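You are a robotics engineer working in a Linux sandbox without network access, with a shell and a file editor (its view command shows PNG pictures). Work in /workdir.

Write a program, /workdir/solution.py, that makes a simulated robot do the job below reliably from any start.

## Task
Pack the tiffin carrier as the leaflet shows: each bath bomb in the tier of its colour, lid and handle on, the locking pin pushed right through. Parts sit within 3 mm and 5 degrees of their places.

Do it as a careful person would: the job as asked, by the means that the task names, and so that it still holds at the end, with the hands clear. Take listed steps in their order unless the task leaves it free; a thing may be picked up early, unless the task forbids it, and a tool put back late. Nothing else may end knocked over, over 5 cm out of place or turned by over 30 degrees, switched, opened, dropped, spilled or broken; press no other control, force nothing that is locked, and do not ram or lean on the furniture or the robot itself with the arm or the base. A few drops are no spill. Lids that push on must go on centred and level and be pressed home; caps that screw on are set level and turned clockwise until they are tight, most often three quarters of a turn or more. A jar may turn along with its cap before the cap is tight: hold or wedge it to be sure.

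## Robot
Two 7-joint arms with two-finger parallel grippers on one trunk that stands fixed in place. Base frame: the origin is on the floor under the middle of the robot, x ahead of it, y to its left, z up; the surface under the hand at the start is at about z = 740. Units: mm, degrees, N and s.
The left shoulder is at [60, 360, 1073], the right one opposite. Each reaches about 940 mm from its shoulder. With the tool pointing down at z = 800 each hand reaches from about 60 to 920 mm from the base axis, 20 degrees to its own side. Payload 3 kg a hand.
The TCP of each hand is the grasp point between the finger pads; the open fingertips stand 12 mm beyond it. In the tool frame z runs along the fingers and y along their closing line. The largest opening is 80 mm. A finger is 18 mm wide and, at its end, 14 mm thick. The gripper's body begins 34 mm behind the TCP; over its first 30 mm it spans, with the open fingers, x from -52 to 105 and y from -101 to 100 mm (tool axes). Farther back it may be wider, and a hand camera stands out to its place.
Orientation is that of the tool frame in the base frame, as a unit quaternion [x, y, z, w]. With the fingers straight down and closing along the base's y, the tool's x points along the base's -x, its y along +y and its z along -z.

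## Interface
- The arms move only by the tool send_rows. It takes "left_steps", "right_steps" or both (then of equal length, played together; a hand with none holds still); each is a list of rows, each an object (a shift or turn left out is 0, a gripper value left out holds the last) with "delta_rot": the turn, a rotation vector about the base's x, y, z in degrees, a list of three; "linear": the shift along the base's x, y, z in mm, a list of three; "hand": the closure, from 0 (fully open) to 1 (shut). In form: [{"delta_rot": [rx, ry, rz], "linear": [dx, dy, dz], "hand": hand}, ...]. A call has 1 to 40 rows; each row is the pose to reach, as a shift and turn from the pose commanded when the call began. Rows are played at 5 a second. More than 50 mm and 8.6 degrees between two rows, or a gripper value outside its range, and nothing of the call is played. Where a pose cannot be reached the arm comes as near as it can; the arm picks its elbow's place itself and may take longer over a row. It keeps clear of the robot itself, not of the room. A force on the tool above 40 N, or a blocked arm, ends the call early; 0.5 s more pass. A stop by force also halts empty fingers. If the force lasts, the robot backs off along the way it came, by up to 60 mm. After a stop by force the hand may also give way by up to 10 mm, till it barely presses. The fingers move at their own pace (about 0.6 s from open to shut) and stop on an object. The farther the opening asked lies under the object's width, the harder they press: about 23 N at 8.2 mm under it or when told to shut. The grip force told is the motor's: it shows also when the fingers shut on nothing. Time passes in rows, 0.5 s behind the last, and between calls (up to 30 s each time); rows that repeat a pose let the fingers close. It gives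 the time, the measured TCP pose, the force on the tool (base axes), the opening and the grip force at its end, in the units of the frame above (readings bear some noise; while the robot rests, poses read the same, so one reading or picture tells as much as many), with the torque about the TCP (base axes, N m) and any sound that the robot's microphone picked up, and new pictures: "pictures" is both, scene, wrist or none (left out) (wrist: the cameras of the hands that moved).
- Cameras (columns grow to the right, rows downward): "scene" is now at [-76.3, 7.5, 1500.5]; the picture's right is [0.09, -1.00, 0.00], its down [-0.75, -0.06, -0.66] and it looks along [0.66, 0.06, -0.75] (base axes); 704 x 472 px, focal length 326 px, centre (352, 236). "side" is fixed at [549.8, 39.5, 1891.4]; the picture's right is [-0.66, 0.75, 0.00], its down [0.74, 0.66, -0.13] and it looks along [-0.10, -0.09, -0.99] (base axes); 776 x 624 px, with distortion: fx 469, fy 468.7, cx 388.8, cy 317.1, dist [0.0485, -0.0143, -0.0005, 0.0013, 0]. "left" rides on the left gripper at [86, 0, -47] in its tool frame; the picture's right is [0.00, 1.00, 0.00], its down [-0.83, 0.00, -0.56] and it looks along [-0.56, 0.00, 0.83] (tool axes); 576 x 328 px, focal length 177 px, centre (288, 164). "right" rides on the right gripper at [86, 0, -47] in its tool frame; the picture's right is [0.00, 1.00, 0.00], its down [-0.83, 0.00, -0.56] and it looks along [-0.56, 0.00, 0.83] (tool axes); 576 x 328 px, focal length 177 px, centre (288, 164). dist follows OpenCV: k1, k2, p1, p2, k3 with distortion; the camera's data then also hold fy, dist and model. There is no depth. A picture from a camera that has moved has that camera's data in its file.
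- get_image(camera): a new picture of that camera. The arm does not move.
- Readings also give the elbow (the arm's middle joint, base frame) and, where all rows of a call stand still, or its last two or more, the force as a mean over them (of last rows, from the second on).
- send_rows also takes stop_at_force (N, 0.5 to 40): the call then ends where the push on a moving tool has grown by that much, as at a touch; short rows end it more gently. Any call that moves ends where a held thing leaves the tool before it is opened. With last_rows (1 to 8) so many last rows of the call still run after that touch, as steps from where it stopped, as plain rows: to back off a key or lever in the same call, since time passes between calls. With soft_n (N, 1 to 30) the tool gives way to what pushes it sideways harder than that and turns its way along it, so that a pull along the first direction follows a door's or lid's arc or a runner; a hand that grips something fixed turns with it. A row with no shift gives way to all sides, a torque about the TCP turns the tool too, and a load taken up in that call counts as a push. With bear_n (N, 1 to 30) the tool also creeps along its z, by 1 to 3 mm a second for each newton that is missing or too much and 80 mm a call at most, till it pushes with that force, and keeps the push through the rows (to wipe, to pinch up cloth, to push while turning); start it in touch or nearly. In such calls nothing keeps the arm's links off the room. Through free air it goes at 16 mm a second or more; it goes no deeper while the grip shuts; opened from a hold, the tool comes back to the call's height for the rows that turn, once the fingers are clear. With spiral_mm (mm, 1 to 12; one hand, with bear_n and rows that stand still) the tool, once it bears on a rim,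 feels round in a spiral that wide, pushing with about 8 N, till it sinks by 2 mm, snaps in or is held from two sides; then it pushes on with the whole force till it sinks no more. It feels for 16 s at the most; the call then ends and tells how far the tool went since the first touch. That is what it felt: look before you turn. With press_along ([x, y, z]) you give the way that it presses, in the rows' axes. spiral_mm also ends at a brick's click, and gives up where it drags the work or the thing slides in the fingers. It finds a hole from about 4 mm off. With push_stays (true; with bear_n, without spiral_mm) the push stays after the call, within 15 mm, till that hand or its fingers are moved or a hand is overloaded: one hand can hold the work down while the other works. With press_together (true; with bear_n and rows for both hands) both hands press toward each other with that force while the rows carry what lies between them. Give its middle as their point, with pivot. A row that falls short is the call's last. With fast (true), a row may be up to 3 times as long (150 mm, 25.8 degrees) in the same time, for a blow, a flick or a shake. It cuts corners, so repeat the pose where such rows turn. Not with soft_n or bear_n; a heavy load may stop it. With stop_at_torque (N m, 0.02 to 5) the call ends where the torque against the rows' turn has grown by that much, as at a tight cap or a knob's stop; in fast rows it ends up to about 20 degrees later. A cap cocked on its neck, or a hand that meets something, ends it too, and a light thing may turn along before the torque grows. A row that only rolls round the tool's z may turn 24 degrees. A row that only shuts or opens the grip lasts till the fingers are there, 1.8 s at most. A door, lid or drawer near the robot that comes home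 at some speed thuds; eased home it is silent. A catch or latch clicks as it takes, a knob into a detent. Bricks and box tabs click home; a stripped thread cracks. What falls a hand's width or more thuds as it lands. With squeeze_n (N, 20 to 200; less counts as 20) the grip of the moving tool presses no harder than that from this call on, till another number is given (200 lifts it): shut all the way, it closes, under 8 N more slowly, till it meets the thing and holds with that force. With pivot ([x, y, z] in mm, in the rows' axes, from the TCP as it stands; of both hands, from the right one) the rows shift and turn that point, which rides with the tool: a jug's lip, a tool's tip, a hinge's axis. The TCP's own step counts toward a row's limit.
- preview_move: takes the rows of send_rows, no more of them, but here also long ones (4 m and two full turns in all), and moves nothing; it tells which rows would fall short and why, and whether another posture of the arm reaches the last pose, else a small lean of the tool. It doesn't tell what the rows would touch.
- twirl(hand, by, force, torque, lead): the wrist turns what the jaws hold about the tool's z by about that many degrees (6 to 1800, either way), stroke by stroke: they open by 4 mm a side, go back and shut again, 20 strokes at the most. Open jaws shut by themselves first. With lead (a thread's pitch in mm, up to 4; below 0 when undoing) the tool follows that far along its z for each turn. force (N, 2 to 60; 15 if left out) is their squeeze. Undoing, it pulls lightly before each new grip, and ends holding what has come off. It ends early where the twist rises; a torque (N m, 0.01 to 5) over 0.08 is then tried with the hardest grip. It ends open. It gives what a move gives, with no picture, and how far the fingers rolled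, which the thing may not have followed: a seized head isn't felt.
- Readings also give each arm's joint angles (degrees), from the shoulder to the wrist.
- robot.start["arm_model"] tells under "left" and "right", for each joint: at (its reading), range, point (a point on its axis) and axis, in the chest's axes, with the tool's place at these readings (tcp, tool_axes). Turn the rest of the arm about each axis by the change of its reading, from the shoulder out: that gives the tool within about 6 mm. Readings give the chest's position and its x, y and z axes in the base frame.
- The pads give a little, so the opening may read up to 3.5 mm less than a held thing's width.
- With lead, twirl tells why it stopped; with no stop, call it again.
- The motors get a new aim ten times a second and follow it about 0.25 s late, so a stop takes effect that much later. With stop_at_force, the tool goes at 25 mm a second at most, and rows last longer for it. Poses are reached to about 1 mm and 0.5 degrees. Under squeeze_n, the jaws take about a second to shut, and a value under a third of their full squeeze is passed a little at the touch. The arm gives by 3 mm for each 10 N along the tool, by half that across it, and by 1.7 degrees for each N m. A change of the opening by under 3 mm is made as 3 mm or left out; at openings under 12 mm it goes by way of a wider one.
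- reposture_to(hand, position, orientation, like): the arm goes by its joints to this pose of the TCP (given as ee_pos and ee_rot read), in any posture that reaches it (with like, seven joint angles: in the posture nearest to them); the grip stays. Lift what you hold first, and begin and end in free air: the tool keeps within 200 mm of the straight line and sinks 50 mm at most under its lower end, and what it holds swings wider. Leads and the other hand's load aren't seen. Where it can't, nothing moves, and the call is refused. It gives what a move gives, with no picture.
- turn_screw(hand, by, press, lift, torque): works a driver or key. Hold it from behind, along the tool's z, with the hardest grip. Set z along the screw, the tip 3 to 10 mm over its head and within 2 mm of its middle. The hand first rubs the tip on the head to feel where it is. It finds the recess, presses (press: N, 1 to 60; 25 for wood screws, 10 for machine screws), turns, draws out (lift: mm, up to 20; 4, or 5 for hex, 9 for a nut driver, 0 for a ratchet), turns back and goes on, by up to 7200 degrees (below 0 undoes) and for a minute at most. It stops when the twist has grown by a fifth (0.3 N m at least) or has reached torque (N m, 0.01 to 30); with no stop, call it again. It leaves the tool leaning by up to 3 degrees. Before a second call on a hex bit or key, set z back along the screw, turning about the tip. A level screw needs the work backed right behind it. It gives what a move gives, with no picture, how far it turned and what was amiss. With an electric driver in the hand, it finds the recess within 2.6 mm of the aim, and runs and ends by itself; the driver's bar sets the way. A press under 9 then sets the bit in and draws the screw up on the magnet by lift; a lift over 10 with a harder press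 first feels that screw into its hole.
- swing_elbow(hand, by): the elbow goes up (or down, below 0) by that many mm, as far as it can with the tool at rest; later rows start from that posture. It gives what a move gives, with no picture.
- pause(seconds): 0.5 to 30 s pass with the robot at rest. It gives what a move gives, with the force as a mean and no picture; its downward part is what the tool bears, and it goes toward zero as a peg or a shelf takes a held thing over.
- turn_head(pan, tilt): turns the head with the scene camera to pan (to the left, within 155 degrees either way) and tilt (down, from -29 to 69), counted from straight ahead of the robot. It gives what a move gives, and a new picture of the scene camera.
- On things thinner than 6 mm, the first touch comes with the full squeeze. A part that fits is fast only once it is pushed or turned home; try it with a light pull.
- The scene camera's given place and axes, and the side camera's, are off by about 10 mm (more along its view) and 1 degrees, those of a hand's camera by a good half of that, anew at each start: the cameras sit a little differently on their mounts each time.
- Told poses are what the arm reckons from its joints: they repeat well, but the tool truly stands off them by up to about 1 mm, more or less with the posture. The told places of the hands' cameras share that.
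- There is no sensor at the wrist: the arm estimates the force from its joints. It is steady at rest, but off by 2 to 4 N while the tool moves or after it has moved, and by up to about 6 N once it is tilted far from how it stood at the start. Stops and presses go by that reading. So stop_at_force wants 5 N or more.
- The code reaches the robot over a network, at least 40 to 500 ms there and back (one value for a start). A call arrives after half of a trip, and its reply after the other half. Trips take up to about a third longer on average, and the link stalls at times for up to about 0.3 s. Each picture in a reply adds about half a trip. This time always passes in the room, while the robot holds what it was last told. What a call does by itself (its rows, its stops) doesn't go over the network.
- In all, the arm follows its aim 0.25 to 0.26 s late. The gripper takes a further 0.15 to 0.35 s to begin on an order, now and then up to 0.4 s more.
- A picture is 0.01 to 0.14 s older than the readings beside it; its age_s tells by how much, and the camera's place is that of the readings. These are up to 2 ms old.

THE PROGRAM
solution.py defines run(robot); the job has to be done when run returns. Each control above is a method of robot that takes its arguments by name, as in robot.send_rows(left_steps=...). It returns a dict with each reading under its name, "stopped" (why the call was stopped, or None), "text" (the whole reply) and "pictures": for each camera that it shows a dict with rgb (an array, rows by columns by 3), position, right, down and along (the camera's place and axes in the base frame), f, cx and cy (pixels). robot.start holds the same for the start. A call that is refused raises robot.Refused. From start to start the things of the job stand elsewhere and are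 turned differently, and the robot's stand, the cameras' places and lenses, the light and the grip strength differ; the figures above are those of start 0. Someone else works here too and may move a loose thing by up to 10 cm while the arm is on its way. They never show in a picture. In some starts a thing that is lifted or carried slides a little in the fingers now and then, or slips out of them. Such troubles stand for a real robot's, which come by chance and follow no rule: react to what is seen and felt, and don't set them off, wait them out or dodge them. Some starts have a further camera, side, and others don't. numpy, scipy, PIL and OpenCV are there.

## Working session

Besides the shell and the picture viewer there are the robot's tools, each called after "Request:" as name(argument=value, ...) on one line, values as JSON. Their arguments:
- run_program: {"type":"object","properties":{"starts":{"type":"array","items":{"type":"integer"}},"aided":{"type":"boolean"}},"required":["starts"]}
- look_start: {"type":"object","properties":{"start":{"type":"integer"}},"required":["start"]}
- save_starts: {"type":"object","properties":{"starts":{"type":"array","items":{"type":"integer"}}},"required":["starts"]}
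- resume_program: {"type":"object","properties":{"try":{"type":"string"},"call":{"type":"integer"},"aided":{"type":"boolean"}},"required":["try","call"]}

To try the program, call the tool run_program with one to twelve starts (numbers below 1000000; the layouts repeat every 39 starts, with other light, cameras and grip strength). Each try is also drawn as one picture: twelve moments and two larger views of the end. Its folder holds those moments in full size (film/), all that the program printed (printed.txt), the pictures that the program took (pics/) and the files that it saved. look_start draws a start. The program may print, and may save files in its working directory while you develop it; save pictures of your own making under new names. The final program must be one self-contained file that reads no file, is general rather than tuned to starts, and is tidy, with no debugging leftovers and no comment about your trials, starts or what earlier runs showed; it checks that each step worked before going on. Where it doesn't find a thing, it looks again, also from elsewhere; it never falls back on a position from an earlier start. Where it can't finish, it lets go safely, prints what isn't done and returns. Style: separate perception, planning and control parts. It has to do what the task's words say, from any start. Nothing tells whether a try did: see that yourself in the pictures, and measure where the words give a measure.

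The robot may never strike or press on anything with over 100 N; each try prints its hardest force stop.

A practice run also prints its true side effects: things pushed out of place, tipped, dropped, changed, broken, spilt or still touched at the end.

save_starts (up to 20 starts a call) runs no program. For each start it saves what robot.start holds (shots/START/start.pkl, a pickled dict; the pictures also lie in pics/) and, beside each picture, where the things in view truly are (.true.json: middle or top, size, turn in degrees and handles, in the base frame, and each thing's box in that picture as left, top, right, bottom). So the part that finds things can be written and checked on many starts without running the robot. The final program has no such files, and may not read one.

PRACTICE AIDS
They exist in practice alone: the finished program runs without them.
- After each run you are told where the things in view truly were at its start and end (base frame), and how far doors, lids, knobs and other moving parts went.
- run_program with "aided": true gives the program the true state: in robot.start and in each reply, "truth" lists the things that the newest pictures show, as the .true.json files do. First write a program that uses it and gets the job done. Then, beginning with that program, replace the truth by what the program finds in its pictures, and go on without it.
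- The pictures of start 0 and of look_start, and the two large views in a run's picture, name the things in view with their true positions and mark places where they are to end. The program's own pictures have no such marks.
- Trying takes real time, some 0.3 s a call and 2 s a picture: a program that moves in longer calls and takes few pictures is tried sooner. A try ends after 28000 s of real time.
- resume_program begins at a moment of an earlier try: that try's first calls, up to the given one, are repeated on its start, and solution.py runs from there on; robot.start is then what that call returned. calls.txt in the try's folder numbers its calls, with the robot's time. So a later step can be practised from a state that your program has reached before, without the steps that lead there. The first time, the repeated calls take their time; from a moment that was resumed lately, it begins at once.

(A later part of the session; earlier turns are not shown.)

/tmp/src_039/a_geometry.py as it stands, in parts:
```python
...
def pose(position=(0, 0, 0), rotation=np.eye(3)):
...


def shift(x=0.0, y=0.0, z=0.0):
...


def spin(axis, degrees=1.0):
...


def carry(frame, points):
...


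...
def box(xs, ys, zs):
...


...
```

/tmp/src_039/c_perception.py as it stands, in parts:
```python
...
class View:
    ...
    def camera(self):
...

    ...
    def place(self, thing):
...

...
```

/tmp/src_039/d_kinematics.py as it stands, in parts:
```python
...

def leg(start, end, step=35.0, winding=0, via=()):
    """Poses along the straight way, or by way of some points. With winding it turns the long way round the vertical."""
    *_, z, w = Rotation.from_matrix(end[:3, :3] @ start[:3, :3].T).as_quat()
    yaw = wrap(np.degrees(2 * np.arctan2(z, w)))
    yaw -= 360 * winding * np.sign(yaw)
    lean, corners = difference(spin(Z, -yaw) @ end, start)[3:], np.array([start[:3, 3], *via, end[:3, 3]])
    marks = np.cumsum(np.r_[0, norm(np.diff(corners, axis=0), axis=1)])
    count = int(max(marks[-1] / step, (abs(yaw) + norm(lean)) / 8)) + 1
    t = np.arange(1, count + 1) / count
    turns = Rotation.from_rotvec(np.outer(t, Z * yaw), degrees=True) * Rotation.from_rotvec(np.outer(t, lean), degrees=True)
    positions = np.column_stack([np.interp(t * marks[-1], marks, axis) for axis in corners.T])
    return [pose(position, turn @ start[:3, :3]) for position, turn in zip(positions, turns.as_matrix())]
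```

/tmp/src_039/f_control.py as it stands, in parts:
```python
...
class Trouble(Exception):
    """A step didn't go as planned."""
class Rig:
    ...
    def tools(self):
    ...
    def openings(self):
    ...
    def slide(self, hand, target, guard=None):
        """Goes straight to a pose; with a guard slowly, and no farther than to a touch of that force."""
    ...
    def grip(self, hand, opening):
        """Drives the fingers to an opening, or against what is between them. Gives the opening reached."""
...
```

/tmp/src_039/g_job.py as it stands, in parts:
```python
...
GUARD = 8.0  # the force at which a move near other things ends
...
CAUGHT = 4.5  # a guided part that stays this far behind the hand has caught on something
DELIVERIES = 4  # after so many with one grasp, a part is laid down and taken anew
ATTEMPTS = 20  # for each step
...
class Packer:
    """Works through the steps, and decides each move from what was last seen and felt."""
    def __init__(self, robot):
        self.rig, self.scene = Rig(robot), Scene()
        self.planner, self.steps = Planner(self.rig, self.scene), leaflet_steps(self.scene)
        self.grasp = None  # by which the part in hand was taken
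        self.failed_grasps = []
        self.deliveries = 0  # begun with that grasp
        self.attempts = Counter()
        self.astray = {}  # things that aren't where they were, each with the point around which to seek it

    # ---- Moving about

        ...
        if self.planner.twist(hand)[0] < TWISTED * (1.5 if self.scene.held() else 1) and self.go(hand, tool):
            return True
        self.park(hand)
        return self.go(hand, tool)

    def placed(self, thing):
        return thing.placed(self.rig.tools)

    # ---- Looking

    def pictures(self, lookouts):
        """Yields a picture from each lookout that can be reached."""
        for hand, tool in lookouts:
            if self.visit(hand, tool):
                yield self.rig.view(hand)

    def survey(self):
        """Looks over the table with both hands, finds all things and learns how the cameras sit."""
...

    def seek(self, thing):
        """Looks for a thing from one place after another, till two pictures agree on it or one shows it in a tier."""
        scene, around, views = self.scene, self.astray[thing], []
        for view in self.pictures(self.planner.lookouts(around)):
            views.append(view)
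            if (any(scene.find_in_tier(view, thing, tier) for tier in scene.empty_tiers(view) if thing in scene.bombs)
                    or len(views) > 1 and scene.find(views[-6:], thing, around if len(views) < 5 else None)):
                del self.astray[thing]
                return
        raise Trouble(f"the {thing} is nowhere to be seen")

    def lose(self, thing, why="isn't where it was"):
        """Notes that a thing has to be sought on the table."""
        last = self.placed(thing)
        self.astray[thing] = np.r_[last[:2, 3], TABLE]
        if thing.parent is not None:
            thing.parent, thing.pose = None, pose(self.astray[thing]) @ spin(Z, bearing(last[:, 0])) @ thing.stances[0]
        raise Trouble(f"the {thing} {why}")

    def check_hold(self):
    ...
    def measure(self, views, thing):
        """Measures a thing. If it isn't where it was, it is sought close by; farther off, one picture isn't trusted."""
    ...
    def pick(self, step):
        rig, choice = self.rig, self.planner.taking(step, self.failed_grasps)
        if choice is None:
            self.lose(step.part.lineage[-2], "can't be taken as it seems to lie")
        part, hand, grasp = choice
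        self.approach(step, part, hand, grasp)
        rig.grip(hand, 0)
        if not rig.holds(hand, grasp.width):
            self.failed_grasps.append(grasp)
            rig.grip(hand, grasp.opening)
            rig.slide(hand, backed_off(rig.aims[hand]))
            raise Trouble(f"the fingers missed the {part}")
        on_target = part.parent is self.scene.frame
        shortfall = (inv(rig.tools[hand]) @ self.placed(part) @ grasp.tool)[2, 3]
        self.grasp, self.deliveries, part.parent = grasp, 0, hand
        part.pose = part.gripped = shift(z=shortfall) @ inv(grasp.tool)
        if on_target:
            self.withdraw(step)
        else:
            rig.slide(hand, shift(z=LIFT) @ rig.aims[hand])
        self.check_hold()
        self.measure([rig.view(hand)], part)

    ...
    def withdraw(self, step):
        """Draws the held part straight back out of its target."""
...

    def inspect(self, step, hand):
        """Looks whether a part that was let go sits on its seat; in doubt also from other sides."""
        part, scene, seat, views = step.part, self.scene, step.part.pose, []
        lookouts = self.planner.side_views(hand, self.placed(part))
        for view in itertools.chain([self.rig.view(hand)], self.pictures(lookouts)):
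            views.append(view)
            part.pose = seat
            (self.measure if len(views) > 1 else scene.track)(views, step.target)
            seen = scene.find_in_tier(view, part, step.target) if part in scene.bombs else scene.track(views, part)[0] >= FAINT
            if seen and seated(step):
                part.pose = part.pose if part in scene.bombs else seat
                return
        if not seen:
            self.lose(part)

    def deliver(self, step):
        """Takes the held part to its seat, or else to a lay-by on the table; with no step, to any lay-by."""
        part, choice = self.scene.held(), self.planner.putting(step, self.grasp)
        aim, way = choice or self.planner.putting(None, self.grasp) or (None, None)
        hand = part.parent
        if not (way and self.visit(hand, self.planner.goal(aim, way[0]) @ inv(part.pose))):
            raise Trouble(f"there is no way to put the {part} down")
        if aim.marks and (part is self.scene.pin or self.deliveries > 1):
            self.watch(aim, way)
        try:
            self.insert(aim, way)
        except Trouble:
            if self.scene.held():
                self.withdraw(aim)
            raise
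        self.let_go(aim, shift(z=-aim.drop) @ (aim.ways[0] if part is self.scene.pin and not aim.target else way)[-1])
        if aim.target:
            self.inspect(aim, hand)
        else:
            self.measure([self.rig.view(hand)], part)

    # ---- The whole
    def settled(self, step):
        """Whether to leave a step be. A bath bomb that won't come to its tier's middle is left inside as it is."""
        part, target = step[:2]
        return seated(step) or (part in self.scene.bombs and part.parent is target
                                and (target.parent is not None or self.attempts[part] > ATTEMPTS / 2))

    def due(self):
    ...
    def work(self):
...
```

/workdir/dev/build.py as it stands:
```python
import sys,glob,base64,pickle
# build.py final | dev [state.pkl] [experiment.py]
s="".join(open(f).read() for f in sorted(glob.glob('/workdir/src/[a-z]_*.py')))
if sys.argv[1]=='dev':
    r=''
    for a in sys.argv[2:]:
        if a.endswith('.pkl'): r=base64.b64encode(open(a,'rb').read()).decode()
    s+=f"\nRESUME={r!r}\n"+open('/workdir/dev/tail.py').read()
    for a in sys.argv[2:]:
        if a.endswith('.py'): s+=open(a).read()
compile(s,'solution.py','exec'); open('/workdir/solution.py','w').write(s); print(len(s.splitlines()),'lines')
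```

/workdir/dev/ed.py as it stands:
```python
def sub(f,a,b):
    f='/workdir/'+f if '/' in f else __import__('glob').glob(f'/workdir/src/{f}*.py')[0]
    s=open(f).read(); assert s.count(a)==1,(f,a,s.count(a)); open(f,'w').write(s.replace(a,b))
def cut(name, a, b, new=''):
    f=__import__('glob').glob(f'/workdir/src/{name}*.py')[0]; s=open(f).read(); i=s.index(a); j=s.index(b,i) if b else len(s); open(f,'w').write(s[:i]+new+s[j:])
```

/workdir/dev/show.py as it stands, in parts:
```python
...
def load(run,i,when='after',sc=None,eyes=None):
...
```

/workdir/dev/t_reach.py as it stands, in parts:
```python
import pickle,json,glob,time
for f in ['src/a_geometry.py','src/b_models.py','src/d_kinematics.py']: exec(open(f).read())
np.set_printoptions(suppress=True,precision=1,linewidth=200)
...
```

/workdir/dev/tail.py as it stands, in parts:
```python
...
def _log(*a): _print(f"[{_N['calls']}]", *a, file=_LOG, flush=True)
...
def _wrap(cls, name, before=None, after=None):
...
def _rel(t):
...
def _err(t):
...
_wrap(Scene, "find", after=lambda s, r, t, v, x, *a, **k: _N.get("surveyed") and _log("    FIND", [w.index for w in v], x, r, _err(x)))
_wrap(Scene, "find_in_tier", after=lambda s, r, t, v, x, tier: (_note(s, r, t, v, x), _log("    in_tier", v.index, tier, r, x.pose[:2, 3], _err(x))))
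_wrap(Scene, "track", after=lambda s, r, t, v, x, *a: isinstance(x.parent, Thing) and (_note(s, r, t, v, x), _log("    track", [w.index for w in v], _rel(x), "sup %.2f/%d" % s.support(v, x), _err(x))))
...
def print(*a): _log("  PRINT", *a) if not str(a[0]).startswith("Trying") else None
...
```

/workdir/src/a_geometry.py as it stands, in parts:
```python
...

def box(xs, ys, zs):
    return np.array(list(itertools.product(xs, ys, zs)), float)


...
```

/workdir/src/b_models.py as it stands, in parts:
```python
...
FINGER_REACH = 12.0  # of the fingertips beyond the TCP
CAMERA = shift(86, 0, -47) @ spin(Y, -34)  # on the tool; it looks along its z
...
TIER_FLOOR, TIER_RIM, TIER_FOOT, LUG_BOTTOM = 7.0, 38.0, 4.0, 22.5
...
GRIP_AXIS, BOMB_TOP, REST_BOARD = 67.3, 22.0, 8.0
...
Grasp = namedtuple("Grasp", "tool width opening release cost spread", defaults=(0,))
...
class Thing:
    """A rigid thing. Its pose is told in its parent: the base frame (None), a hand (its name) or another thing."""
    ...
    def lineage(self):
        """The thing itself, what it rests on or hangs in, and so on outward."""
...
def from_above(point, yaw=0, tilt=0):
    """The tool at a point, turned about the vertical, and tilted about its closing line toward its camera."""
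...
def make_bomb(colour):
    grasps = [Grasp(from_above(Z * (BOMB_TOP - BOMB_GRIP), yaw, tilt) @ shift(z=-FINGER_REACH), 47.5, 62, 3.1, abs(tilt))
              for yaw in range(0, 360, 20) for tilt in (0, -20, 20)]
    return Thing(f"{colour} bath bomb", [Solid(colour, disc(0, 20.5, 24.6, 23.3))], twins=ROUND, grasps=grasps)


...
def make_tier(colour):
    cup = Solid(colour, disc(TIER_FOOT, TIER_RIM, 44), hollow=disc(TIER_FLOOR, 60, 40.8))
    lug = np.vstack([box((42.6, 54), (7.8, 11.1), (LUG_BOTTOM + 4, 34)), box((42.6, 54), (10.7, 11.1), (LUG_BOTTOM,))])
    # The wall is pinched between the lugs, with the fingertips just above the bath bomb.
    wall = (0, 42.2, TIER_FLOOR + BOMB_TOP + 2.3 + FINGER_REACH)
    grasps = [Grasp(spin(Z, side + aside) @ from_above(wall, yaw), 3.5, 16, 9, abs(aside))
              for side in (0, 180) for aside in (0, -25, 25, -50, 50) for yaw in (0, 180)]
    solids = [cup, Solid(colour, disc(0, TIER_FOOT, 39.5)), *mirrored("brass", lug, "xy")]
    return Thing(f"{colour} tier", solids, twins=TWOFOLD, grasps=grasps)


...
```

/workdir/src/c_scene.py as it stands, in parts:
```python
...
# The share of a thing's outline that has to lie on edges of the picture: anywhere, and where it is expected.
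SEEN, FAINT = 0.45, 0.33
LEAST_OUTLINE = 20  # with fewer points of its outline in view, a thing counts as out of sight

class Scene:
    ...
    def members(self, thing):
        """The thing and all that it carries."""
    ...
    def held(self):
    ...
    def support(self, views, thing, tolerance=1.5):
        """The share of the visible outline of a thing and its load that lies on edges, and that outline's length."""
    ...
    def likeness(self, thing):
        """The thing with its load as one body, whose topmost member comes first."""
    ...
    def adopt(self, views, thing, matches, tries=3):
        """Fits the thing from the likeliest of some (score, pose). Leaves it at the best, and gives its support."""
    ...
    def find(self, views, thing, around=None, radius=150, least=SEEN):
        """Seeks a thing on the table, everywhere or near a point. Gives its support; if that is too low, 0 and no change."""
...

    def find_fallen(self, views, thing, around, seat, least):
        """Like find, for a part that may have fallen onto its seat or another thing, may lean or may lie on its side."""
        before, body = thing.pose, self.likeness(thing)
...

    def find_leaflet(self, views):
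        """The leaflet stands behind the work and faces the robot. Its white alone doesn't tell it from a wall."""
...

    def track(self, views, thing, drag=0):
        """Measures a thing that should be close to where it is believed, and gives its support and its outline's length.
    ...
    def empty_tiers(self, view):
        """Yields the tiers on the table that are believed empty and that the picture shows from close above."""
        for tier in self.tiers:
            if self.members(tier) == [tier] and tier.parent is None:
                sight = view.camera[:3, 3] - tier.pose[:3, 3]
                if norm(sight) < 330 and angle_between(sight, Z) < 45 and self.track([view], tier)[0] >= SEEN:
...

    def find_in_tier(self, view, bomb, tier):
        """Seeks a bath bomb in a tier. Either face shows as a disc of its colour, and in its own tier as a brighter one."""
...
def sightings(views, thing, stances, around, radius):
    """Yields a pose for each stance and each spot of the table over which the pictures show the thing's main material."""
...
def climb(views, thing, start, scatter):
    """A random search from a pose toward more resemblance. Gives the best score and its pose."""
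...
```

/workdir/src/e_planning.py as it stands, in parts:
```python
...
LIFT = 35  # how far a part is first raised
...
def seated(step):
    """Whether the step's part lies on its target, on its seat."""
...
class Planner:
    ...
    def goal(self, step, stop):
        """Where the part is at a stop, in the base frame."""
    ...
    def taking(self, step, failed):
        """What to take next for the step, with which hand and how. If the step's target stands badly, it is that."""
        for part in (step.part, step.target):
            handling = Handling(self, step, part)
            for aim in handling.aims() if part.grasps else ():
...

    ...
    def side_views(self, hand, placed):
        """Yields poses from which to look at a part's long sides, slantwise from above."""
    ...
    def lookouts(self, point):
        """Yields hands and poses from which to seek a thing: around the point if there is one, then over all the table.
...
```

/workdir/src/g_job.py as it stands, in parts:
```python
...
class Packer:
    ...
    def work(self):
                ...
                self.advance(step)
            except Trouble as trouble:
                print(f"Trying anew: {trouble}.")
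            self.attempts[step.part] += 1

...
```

```bash
cd /workdir && cat > /tmp/e3.py <<'EOF'
exec(open('dev/ed.py').read())
# leg belongs to geometry
s=open('src/d_kinematics.py').read(); i=s.index('def leg('); legsrc=s[i:].rstrip()+'\n\n\n'; open('src/d_kinematics.py','w').write(s[:i].rstrip()+'\n\n')
sub('a_geometry','def box(xs', legsrc+'def box(xs')
sub('c_scene','SEEN, FAINT = 0.45, 0.33','SEEN, FAINT = 0.45, 0.33\nCLEAR, CERTAIN = 0.6, 0.72  # the same where any pose is open, and where no other pose need be tried')
cut('c_scene','    def find_fallen','    def find_leaflet','''    def find_fallen(self, views, part, around, least):
        """Like find, for a part that may lean, lie on its side or rest on another thing."""
        before, body = part.pose, self.likeness(part)
        starts = sightings(views, body, [shift(z=height) for height in range(5, 200, 20)], around, 250)
        climbs = sorted((climb(views, body, start, scatter_freely) for start in starts), key=lambda match: -match[0])
        turns = [np.eye(4)] + [spin(Z, yaw) @ spin(X, 90) for yaw in range(0, 360, 30)]
        poses, spots, centre = [], [], body.solids[0].centre
        for _, found in climbs:
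            if len(spots) < 3 and all(norm(carry(found, centre) - spot) > 15 for spot in spots):
                spots.append(carry(found, centre))
                poses += [found] + [pose(spots[-1]) @ turn @ pose(-centre) for turn in turns]
        # Upside down a round part looks much the same, so the more upright pose is preferred.
        matches = [(1 + 0.1 * placed[2, 2], placed) for placed in poses if placed[2, 2] > -0.5 or part.perches]
        share = self.adopt(views, part, matches, len(matches))
        if share < least:
            part.pose, share = before, 0.0
        return share

    def find_on_way(self, views, part, way, least):
        """Like find, for a part that has left the hand on its way into the frame, wherever on that way it rests."""
        def support_at(placed):
            part.pose = placed
            return self.support(views, part, 2)[0]

        before, part.parent = (part.parent, part.pose), self.frame
        part.pose = max(leg(way[1], way[-1], 2.5), key=support_at)
        share, length = self.track(views, part)
        if share < least or length < LEAST_OUTLINE:
            part.parent, part.pose, share = *before, 0.0
        return share

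    def find_again(self, views, part, around, way):
        """Seeks a lost part, with the way on which it was last bound for the frame. One picture only shows it in a tier."""
        if part in self.bombs and any(self.find_in_tier(views[-1], part, tier) for tier in self.empty_tiers(views[-1])):
            return True
        if len(views) < 2:
            return False
        if way and self.find_on_way(views[-3:], part, way, CLEAR):
            return True
        share = self.find(views[-6:], part, around)
        if share >= CERTAIN or len(views) < 3 or part is self.frame:
            return share >= (SEEN if part is self.frame else CERTAIN)
        return bool(self.find_fallen(views[-3:], part, around, max(CLEAR, share + 0.1)) or share)

''')
sub('c_scene','''        """Yields the tiers on the table that are believed empty and that the picture shows from close above."""
        for tier in self.tiers:
            if self.members(tier) == [tier] and tier.parent is None:
                sight = view.camera[:3, 3] - tier.pose[:3, 3]''','''        """Yields the tiers that are believed empty and that the picture shows from close above."""
        for tier in self.tiers:
            if self.members(tier) == [tier] and tier.holder is None:
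                sight = (view.camera - view.place(tier))[:3, 3]''')
sub('b_models','for tilt in (0, -20, 20)]\n    return Thing(f"{colour} bath bomb"','for tilt in (0, -20, 20, -50, 50)]\n    return Thing(f"{colour} bath bomb"')
sub('b_models','''    wall = (0, 42.2, TIER_FLOOR + BOMB_TOP + 2.3 + FINGER_REACH)
    grasps = [Grasp(spin(Z, side + aside) @ from_above(wall, yaw), 3.5, 16, 9, abs(aside))
              for side in (0, 180) for aside in (0, -25, 25, -50, 50) for yaw in (0, 180)]''','''    # A tier that lies on its side is taken slantwise.
    wall = (0, 42.2, TIER_FLOOR + BOMB_TOP + 2.3 + FINGER_REACH)
    grasps = [Grasp(spin(Z, side + aside) @ from_above(wall, yaw, tilt), 3.5 + abs(tilt) / 50, 16, 9, abs(aside) + abs(2 * tilt))
              for side, yaw in itertools.product((0, 180), repeat=2) for aside in (0, -25, 25, -50, 50) for tilt in (0, -45, 45)]''')
sub('e_planning','''        for part in (step.part, step.target):
            handling''','''        for part in (step.part, step.target) if step.target.standing else (step.target,):
            handling''')
sub('g_job','''        self.astray = {}  # things that aren't where they were, each with the point around which to seek it
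''','''        self.astray = {}  # things that aren't where they were, each with the point around which to seek it
        self.ways = {}  # for each part, the way on which it was last bound for the frame
''')
cut('g_job','    def seek(self','    def lose(','''    def seek(self, part):
        """Looks for a part from one place after another, till the pictures agree on it."""
        around, views = self.astray[part], []
        for view in self.pictures(self.planner.lookouts(around)):
            views.append(view)
            if self.scene.find_again(views, part, around if len(views) < 5 else None, self.ways.get(part)):
                del self.astray[part]
                if part.parent is self.scene.frame:
                    self.inspect_filling(part, view.hand)
                return
        self.attempts[self.due().part] += ATTEMPTS // 4
        raise Trouble(f"the {part} is nowhere to be seen")

''')
sub('g_job','''            self.withdraw(step)
        else:
            rig.slide(hand, shift(z=LIFT)''','''            self.withdraw(self.step_of(part))
        else:
            rig.slide(hand, shift(z=LIFT)''')
sub('g_job','''    # ---- Looking
''','''    def step_of(self, part):
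        return next(step for step in self.steps if step.part is part)

    # ---- Looking
''')
cut('g_job','    def inspect(self','    def deliver(','''    def close_looks(self, hand, thing):
        """Yields pictures of a thing from close by: from where the hand is if that will do, then from other sides."""
        placed = self.placed(thing)
        if norm((self.rig.tools[hand] @ CAMERA - placed)[:3, 3]) < CLOSE:
            yield self.rig.view(hand)
        yield from self.pictures(self.planner.side_views(hand, placed))

    def inspect_stack(self, step, way, hand):
        """Looks whether a part that was let go sits on its seat in the frame, and else where it is."""
        part, scene, views, seen = step.part, self.scene, [], False
        for view in self.close_looks(hand, part):
            views.append(view)
            part.pose = way[-1]
            (self.measure if len(views) > 1 else scene.track)(views, scene.frame)
            seen = scene.find_on_way(views, part, way, FAINT)
            if seen and seated(step):
                part.pose = way[-1]
                return
        if not seen:
            self.lose(part)

    def inspect_filling(self, tier, hand):
        """If the thing is a filled tier, looks whether the bath bomb lies in its middle, and else where it is."""
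        scene, views, seen = self.scene, [], False
        for bomb in [bomb for bomb in scene.bombs if bomb.parent is tier]:
            for view in self.close_looks(hand, tier):
                views.append(view)
                (self.measure if len(views) > 1 else scene.track)(views, tier.parent or tier)
                seen = scene.find_in_tier(view, bomb, tier) or seen
                if seen and seated(self.step_of(bomb)):
                    return
            if not seen:
                self.lose(bomb, "isn't in its tier")

''')
sub('g_job','''        if aim.marks and''','''        if aim.target is self.scene.frame:
            self.ways[part] = way
        if aim.marks and''')
sub('g_job','''        if aim.target:
            self.inspect(aim, hand)
        else:
            self.measure([self.rig.view(hand)], part)
''','''        if aim.target is None:
            self.measure([self.rig.view(hand)], part)
        elif aim.target is self.scene.frame:
            self.inspect_stack(aim, way, hand)
        self.inspect_filling(aim.target if part in self.scene.bombs else part, hand)
''')
sub('g_job','''        part, target = step[:2]
        return seated(step) or (part in self.scene.bombs and part.parent is target
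                                and (target.parent is not None or self.attempts[part] > ATTEMPTS / 2))
''','''        part, target = step[:2]
        return seated(step) or (part in self.scene.bombs and part.parent is target and self.attempts[part] > ATTEMPTS / 2)
''')
sub('g_job','''DELIVERIES = 4''','''CLOSE = 230.0  # from farther off a picture doesn't tell whether a part sits right
DELIVERIES = 4''')
EOF
python /tmp/e3.py; sed -n '/def deliver/,/The whole/p' src/g_job.py
```

```text
    def deliver(self, step):
        """Takes the held part to its seat, or else to a lay-by on the table; with no step, to any lay-by."""
        part, choice = self.scene.held(), self.planner.putting(step, self.grasp)
        aim, way = choice or self.planner.putting(None, self.grasp) or (None, None)
        hand = part.parent
        if not (way and self.visit(hand, self.planner.goal(aim, way[0]) @ inv(part.pose))):
            raise Trouble(f"there is no way to put the {part} down")
        if aim.target is self.scene.frame:
            self.ways[part] = way
        if aim.marks and (part is self.scene.pin or self.deliveries > 1):
            self.watch(aim, way)
        try:
            self.insert(aim, way)
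        except Trouble:
            if self.scene.held():
                self.withdraw(aim)
            raise
        self.let_go(aim, shift(z=-aim.drop) @ (aim.ways[0] if part is self.scene.pin and not aim.target else way)[-1])
        if aim.target is None:
            self.measure([self.rig.view(hand)], part)
        elif aim.target is self.scene.frame:
            self.inspect_stack(aim, way, hand)
        self.inspect_filling(aim.target if part in self.scene.bombs else part, hand)

    # ---- The whole
```

```bash
cd /workdir && cat > /tmp/e4.py <<'EOF'
exec(open('dev/ed.py').read())
cut('g_job','    def inspect_filling(self','    def deliver(','''    def inspect_filling(self, part, hand):
        """For a filled tier or its bath bomb: looks whether that lies in the tier's middle, and else where it is."""
        scene, views, seen = self.scene, [], False
        for bomb in [bomb for bomb in scene.bombs if part in bomb.lineage and bomb.parent in scene.tiers]:
            for view in self.close_looks(hand, bomb):
                views.append(view)
                (self.measure if len(views) > 1 else scene.track)(views, bomb.lineage[-2])
                seen = scene.find_in_tier(view, bomb, bomb.parent) or seen
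                if seen and seated(self.step_of(bomb)):
                    return
            if not seen:
                self.lose(bomb, "isn't in its tier")

''')
sub('g_job','''        if aim.target is self.scene.frame:
            self.ways[part] = way
        if aim.marks''','''        if aim.marks''')
sub('g_job','''        hand = part.parent
        if not (way and''','''        hand = part.parent
        if aim and aim.target is self.scene.frame:
            self.ways[part] = way
        if not (way and''')
sub('g_job','self.inspect_filling(aim.target if part in self.scene.bombs else part, hand)','self.inspect_filling(part, hand)')
sub('g_job','''    except Trouble as trouble:
        print(f"Giving up: {trouble}.")''','''    except Exception as error:  # whatever the cause, nothing is to be left hanging in a hand
        print(f"Giving up: {error}.")''')
sub('dev/tail.py','''_wrap(Scene, "find_in_tier"''','''_wrap(Scene, "find_fallen", after=lambda s, r, t, v, x, *a, **k: _log("    FALLEN", [w.index for w in v], _rel(x), round(r, 2), _err(x), f"{t:.0f}s"))
_wrap(Scene, "find_in_tier"''')
EOF
python /tmp/e4.py; cat > dev/x4.py <<'EOF'
def experiment(p):
    """Normal work, but some parts are let slip at chosen moments, to practise the recovery."""
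    rig, sc = p.rig, p.scene
    key = round(rig.reading["left_ee_pos"][0] * 10 + rig.reading["right_ee_pos"][1] * 10) % 3
    plans = [{"green tier": ("align", 0), "pink bath bomb": ("align", 0), "lid": ("align", 0), "locking pin": ("stroke", 3)},
             {"yellow bath bomb": ("aside", 35), "pink tier": ("align", 0), "handle": ("align", 0), "locking pin": ("align", 0)},
             {"green tier": ("aside", 80), "blue tier": ("stroke", 1), "lid": ("aside", 60), "handle": ("stroke", 1), "locking pin": ("stroke", 2)}]
    plan = plans[PLAN(rig)]; _print("plan", PLAN(rig)); count = Counter()
    def slip(part):
        hand = part.parent; _log("  INJECT", part, plan.pop(part.name))
        rig.grip(hand, rig.openings[hand] + 5); rig.robot.pause(seconds=1); rig.grip(hand, 0)
    align, slide = p.align, rig.slide
    def new_align(step, stop):
        kind, n = plan.get(step.part.name, (None, 0))
        if step.target and kind in ("align", "aside"):
            align(step, stop)
            if kind == "aside": slide(step.part.parent, p.planner.goal(step, shift(y=n) @ stop) @ inv(step.part.pose))
            slip(step.part); p.check_hold()
        align(step, stop); count["free"] = step.target is not None and any(stop is w[step.free - 1] for w in step.ways); count["n"] = 0
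    def new_slide(hand, target, guard=None):
        part = sc.held(); r = slide(hand, target, guard)
        if part and count["free"] and guard == GUARD and plan.get(part.name, (None,))[0] == "stroke":
            count["n"] += 1
            if count["n"] == plan[part.name][1]: slip(part)
        if not part: count["free"] = False
        return r
    p.align, rig.slide = new_align, new_slide
    Packer.work(p)
def PLAN(rig): return int(abs(rig.reading["left_ee_pos"][0]) * 10 + abs(rig.reading["right_ee_pos"][1]) * 10) % 3 if "k" not in _N else _N["k"]
_p0 = PLAN
def PLAN(rig): return _N.setdefault("k", _p0(rig))
EOF
python - <<'EOF'
import pickle,glob
o={0:[],1:[],2:[]}
for s in range(39):
    r=pickle.load(open(f'/workdir/shots/{s}/start.pkl','rb')); o[int(abs(r["left_ee_pos"][0])*10+abs(r["right_ee_pos"][1])*10)%3].append(s)
print(o)
EOF
python dev/build.py dev dev/x4.py
```

```text
{0: [2, 6, 14, 16, 17, 18, 19, 23, 24, 25, 27, 28, 34, 35], 1: [7, 8, 9, 10, 11, 12, 15, 22, 26, 29, 30, 31, 32, 33, 37], 2: [0, 1, 3, 4, 5, 13, 20, 21, 36, 38]}
2024 lines
```

Request:
run_program(starts=[2,14,9,12,1,13], aided=true)

```text
start 2: the program ran to its end; ended at 1340 s after 655 calls; force stops 1, the hardest at 40 N; side effects: none; picture: runs/040_start2/film.png
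truly, at the start (base frame, mm): tiffin frame middle [460.0, 54.0, 834.0], turned 81.0 degrees; green tier middle [586.0, 360.0, 759.0], turned -88.0 degrees; green bath bomb middle [322.0, -22.0, 751.0], turned -16.0 degrees; yellow tier middle [355.0, 231.0, 759.0], turned 78.0 degrees; yellow bath bomb middle [383.0, -223.0, 751.0], turned -73.0 degrees; pink tier middle [589.0, 163.0, 759.0], turned 178.0 degrees; pink bath bomb middle [310.0, -99.0, 751.0], turned 105.0 degrees; blue tier middle [357.0, 370.0, 759.0], turned -80.0 degrees; blue bath bomb middle [454.0, -58.0, 751.0], turned 7.0 degrees; tiffin lid middle [592.0, -257.0, 755.0], turned -109.0 degrees; tiffin handle middle [605.0, -64.0, 782.0], turned 139.0 degrees; locking pin middle [521.0, -110.0, 745.0], turned -80.0 degrees; leaflet middle [795.0, 93.0, 873.0], turned -91.0 degrees; handle rest middle [566.0, -92.0, 752.0], turned -76.0 degrees
truly, at the end (base frame, mm): tiffin frame middle [460.0, 53.0, 834.0], turned 81.0 degrees; green tier middle [460.0, 53.0, 765.0], turned -99.0 degrees; green bath bomb middle [460.0, 53.0, 764.0], turned -38.0 degrees; yellow tier middle [460.0, 53.0, 799.0], turned 81.0 degrees; yellow bath bomb middle [459.0, 52.0, 798.0], turned -81.0 degrees; pink tier middle [461.0, 53.0, 833.0], turned 80.0 degrees; pink bath bomb middle [460.0, 53.0, 832.0], turned 15.0 degrees; blue tier middle [461.0, 54.0, 867.0], turned -99.0 degrees; blue bath bomb middle [460.0, 54.0, 866.0], turned 145.0 degrees; tiffin lid middle [461.0, 54.0, 895.0], turned -79.0 degrees; tiffin handle middle [459.0, 54.0, 942.0], turned 81.0 degrees; locking pin middle [447.0, -24.0, 908.0], turned -100.0 degrees
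plan 0
calls 655 pics 168 undone [locking pin] troubles ['106:green tier has left fingers', '224:pink bomb has left fingers', '358:lid has left fingers', "364:left arm didn't get there: it fell short", "365:left arm didn't get there: it fell short", "373:left arm didn't get there: stopped in row 4 ", '488:fingers missed locking pin', '497:fingers missed locking pin'] moves ['59:yellow tier:75']

start 14: the program ran to its end; ended at 768 s after 395 calls; force stops 0; side effects: tk bomb green broken; picture: runs/040_start14/film.png
truly, at the start (base frame, mm): tiffin frame middle [470.0, -24.0, 834.0], turned -67.0 degrees; green tier middle [631.0, 287.0, 759.0], turned -88.0 degrees; green bath bomb middle [350.0, -167.0, 751.0], turned -74.0 degrees; yellow tier middle [453.0, 131.0, 759.0], turned -80.0 degrees; yellow bath bomb middle [431.0, -367.0, 751.0], turned -136.0 degrees; pink tier middle [651.0, -7.0, 759.0], turned 6.0 degrees; pink bath bomb middle [447.0, -253.0, 751.0], turned -21.0 degrees; blue tier middle [370.0, 275.0, 759.0], turned -22.0 degrees; blue bath bomb middle [501.0, -134.0, 751.0], turned -86.0 degrees; tiffin lid middle [584.0, -370.0, 755.0], turned -115.0 degrees; tiffin handle middle [687.0, -126.0, 778.0], turned -89.0 degrees; locking pin middle [559.0, -214.0, 763.0], turned -88.0 degrees; handle rest middle [582.0, -210.0, 752.0], turned -88.0 degrees; leaflet middle [863.0, 70.0, 873.0], turned -94.0 degrees
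truly, at the end (base frame, mm): tiffin frame middle [471.0, -23.0, 834.0], turned -67.0 degrees; green tier middle [340.0, -140.0, 759.0], turned 180.0 degrees; green bath bomb middle [-8108.0, -2457.0, -60000.0], turned -50.0 degrees; yellow tier middle [453.0, 131.0, 759.0], turned -80.0 degrees; yellow bath bomb middle [431.0, -367.0, 751.0], turned -136.0 degrees; pink tier middle [652.0, -7.0, 759.0], turned 6.0 degrees; pink bath bomb middle [447.0, -253.0, 751.0], turned -21.0 degrees; blue tier middle [370.0, 275.0, 759.0], turned -22.0 degrees; blue bath bomb middle [501.0, -134.0, 751.0], turned -86.0 degrees; tiffin lid middle [584.0, -370.0, 755.0], turned -115.0 degrees; tiffin handle middle [687.0, -126.0, 778.0], turned -89.0 degrees; locking pin middle [559.0, -214.0, 763.0], turned -88.0 degrees
plan 0
calls 395 pics 90 undone [green bath bomb, green tier, yellow bath bomb] troubles ['111:green tier has left fingers', '260:green tier has left fingers', "274:green bomb isn't in its tier", "291:green bomb can't be taken as it seems to lie", "306:green bomb can't be taken as it seems to lie", "350:green bomb isn't where it was", "365:green bomb isn't in its tier", "379:green bomb can't be taken as it seems to lie"] moves []

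start 9: the program ran to its end; ended at 633 s after 338 calls; force stops 0; side effects: none; picture: runs/040_start9/film.png
truly, at the start (base frame, mm): tiffin frame middle [573.0, 100.0, 834.0], turned -110.0 degrees; green tier middle [604.0, 484.0, 759.0], turned 145.0 degrees; green bath bomb middle [405.0, 141.0, 751.0], turned -173.0 degrees; yellow tier middle [468.0, 261.0, 759.0], turned -15.0 degrees; yellow bath bomb middle [514.0, -115.0, 751.0], turned 107.0 degrees; pink tier middle [621.0, 330.0, 759.0], turned -108.0 degrees; pink bath bomb middle [416.0, -102.0, 751.0], turned -1.0 degrees; blue tier middle [389.0, 542.0, 759.0], turned 130.0 degrees; blue bath bomb middle [396.0, 69.0, 751.0], turned -4.0 degrees; tiffin lid middle [650.0, -216.0, 755.0], turned -95.0 degrees; tiffin handle middle [634.0, -84.0, 786.0], turned -101.0 degrees; locking pin middle [586.0, -73.0, 763.0], turned -87.0 degrees; handle rest middle [608.0, -68.0, 752.0], turned -87.0 degrees; leaflet middle [830.0, 62.0, 873.0], turned -91.0 degrees
truly, at the end (base frame, mm): tiffin frame middle [573.0, 100.0, 834.0], turned -110.0 degrees; green tier middle [573.0, 100.0, 765.0], turned 69.0 degrees; green bath bomb middle [573.0, 99.0, 764.0], turned 101.0 degrees; yellow tier middle [439.0, 162.0, 759.0], turned -26.0 degrees; yellow bath bomb middle [434.0, 179.0, 772.0], turned 171.0 degrees; pink tier middle [621.0, 330.0, 759.0], turned -108.0 degrees; pink bath bomb middle [416.0, -102.0, 751.0], turned -1.0 degrees; blue tier middle [389.0, 542.0, 759.0], turned 130.0 degrees; blue bath bomb middle [396.0, 69.0, 751.0], turned -4.0 degrees; tiffin lid middle [650.0, -216.0, 755.0], turned -95.0 degrees; tiffin handle middle [634.0, -84.0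, 786.0], turned -101.0 degrees; locking pin middle [586.0, -73.0, 763.0], turned -87.0 degrees
plan 1
calls 338 pics 98 undone [yellow bath bomb, yellow tier, pink bath bomb] troubles ['132:yellow bomb has left fingers', "148:yellow bomb isn't in its tier", '162:yellow bomb has moved', "168:yellow bomb isn't in its tier", "183:yellow bomb isn't in its tier", '193:yellow bomb has moved', "197:yellow bomb isn't in its tier", "207:yellow bomb isn't in its tier"] moves []

start 12: the program ran to its end; ended at 1192 s after 608 calls; force stops 2, the hardest at 46 N; side effects: none; picture: runs/040_start12/film.png
truly, at the start (base frame, mm): tiffin frame middle [550.0, -10.0, 834.0], turned 7.0 degrees; green tier middle [614.0, 318.0, 759.0], turned -98.0 degrees; green bath bomb middle [295.0, -160.0, 751.0], turned 30.0 degrees; yellow tier middle [344.0, 55.0, 759.0], turned -46.0 degrees; yellow bath bomb middle [383.0, -244.0, 751.0], turned -101.0 degrees; pink tier middle [526.0, 160.0, 759.0], turned -78.0 degrees; pink bath bomb middle [304.0, -306.0, 751.0], turned 68.0 degrees; blue tier middle [426.0, 309.0, 759.0], turned 126.0 degrees; blue bath bomb middle [408.0, -110.0, 751.0], turned 52.0 degrees; tiffin lid middle [528.0, -385.0, 755.0], turned -81.0 degrees; tiffin handle middle [605.0, -256.0, 778.0], turned 63.0 degrees; locking pin middle [537.0, -189.0, 763.0], turned -77.0 degrees; handle rest middle [559.0, -180.0, 752.0], turned -77.0 degrees; leaflet middle [812.0, -13.0, 873.0], turned -92.0 degrees
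truly, at the end (base frame, mm): tiffin frame middle [550.0, -13.0, 834.0], turned 6.0 degrees; green tier middle [551.0, -12.0, 765.0], turned -174.0 degrees; green bath bomb middle [552.0, -12.0, 764.0], turned -37.0 degrees; yellow tier middle [550.0, -13.0, 799.0], turned 6.0 degrees; yellow bath bomb middle [546.0, -14.0, 798.0], turned 4.0 degrees; pink tier middle [551.0, -13.0, 833.0], turned 6.0 degrees; pink bath bomb middle [548.0, -13.0, 832.0], turned 168.0 degrees; blue tier middle [551.0, -13.0, 867.0], turned -174.0 degrees; blue bath bomb middle [548.0, -11.0, 866.0], turned 122.0 degrees; tiffin lid middle [550.0, -12.0, 895.0], turned -88.0 degrees; tiffin handle middle [551.0, -12.0, 942.0], turned 6.0 degrees; locking pin middle [547.0, -13.0, 916.0], turned -174.0 degrees
plan 1
calls 608 pics 182 undone [] troubles ['132:yellow bomb has left fingers', '180:yellow tier has moved', '183:yellow bomb has moved', '186:yellow tier has moved', '239:yellow bomb stayed in fingers', '320:pink tier has left fingers', '435:handle has left fingers', "436:right arm didn't get there: stopped in row 4"] moves ['440:frame:5', '458:frame:20', '458:handle:20', '464:frame:26', '464:handle:25']

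start 1: the program ran to its end; ended at 1599 s after 730 calls; force stops 0; side effects: none; picture: runs/040_start1/film.png
truly, at the start (base frame, mm): tiffin frame middle [582.0, 65.0, 834.0], turned 84.0 degrees; green tier middle [562.0, 415.0, 759.0], turned -95.0 degrees; green bath bomb middle [287.0, 2.0, 751.0], turned 94.0 degrees; yellow tier middle [367.0, 98.0, 759.0], turned 90.0 degrees; yellow bath bomb middle [288.0, -210.0, 751.0], turned 171.0 degrees; pink tier middle [569.0, 221.0, 759.0], turned -89.0 degrees; pink bath bomb middle [363.0, -44.0, 751.0], turned -21.0 degrees; blue tier middle [333.0, 251.0, 759.0], turned 177.0 degrees; blue bath bomb middle [480.0, 39.0, 751.0], turned -179.0 degrees; tiffin lid middle [426.0, -218.0, 755.0], turned -108.0 degrees; tiffin handle middle [599.0, -177.0, 778.0], turned -112.0 degrees; locking pin middle [536.0, -154.0, 763.0], turned -79.0 degrees; handle rest middle [558.0, -146.0, 752.0], turned -79.0 degrees; leaflet middle [789.0, 44.0, 873.0], turned -92.0 degrees
truly, at the end (base frame, mm): tiffin frame middle [583.0, 65.0, 834.0], turned 84.0 degrees; green tier middle [583.0, 65.0, 765.0], turned -96.0 degrees; green bath bomb middle [599.0, 63.0, 764.0], turned 147.0 degrees; yellow tier middle [582.0, 65.0, 799.0], turned 84.0 degrees; yellow bath bomb middle [582.0, 64.0, 798.0], turned 178.0 degrees; pink tier middle [582.0, 65.0, 833.0], turned -96.0 degrees; pink bath bomb middle [583.0, 65.0, 832.0], turned -6.0 degrees; blue tier middle [582.0, 66.0, 867.0], turned 84.0 degrees; blue bath bomb middle [582.0, 65.0, 866.0], turned 75.0 degrees; tiffin lid middle [660.0, 68.0, 757.0], turned -117.0 degrees; tiffin handle middle [599.0, -177.0, 778.0], turned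 -112.0 degrees; locking pin middle [536.0, -154.0, 763.0], turned -79.0 degrees
plan 2
calls 730 pics 183 undone [green bath bomb, lid, handle] troubles ['94:green tier has left fingers', '116:green tier has moved', "116:green tier can't be taken as it seems to lie", "131:green tier can't be taken as it seems to lie", "142:green tier can't be taken as it seems to lie", "153:green tier can't be taken as it seems to lie", "164:green tier can't be taken as it seems to lie", "233:yellow bomb isn't where it was"] moves ['101:leaflet:9', '233:yellow bath bomb:95']

start 13: the program ran to its end; ended at 653 s after 219 calls; force stops 0; side effects: none; picture: runs/040_start13/film.png
truly, at the start (base frame, mm): tiffin frame middle [489.0, 119.0, 834.0], turned -85.0 degrees; green tier middle [545.0, 372.0, 759.0], turned 145.0 degrees; green bath bomb middle [401.0, -34.0, 751.0], turned 168.0 degrees; yellow tier middle [357.0, 86.0, 759.0], turned 105.0 degrees; yellow bath bomb middle [333.0, -112.0, 751.0], turned -86.0 degrees; pink tier middle [616.0, 88.0, 759.0], turned 93.0 degrees; pink bath bomb middle [431.0, -165.0, 751.0], turned -135.0 degrees; blue tier middle [383.0, 272.0, 759.0], turned 101.0 degrees; blue bath bomb middle [492.0, 1.0, 751.0], turned 87.0 degrees; tiffin lid middle [504.0, -312.0, 755.0], turned -94.0 degrees; tiffin handle middle [635.0, -169.0, 778.0], turned 81.0 degrees; locking pin middle [525.0, -163.0, 763.0], turned -103.0 degrees; handle rest middle [548.0, -165.0, 752.0], turned -103.0 degrees; leaflet middle [870.0, 25.0, 873.0], turned -89.0 degrees
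truly, at the end (base frame, mm): tiffin frame middle [489.0, 119.0, 834.0], turned -85.0 degrees; green tier middle [541.0, 177.0, 784.0], turned 63.0 degrees; green bath bomb middle [459.0, 299.0, 751.0], turned 127.0 degrees; yellow tier middle [357.0, 86.0, 759.0], turned 105.0 degrees; yellow bath bomb middle [333.0, -112.0, 751.0], turned -86.0 degrees; pink tier middle [616.0, 87.0, 759.0], turned 93.0 degrees; pink bath bomb middle [431.0, -165.0, 751.0], turned -135.0 degrees; blue tier middle [380.0, 271.0, 759.0], turned 101.0 degrees; blue bath bomb middle [492.0, 1.0, 751.0], turned 87.0 degrees; tiffin lid middle [450.0, -294.0, 755.0], turned -91.0 degrees; tiffin handle middle [635.0, -169.0, 778.0], turned 81.0 degrees; locking pin middle [525.0, -163.0, 763.0], turned -103.0 degrees
plan 2
calls 219 pics 57 undone [green tier, yellow bath bomb, yellow tier] troubles ['105:green tier has left fingers', "117:green tier can't be taken as it seems to lie", "129:green tier can't be taken as it seems to lie", "140:green tier can't be taken as it seems to lie", "153:green tier can't be taken as it seems to lie", "168:green tier can't be taken as it seems to lie", "179:green tier can't be taken as it seems to lie", "193:green tier can't be taken as it seems to lie"] moves ['35:lid:57']
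```

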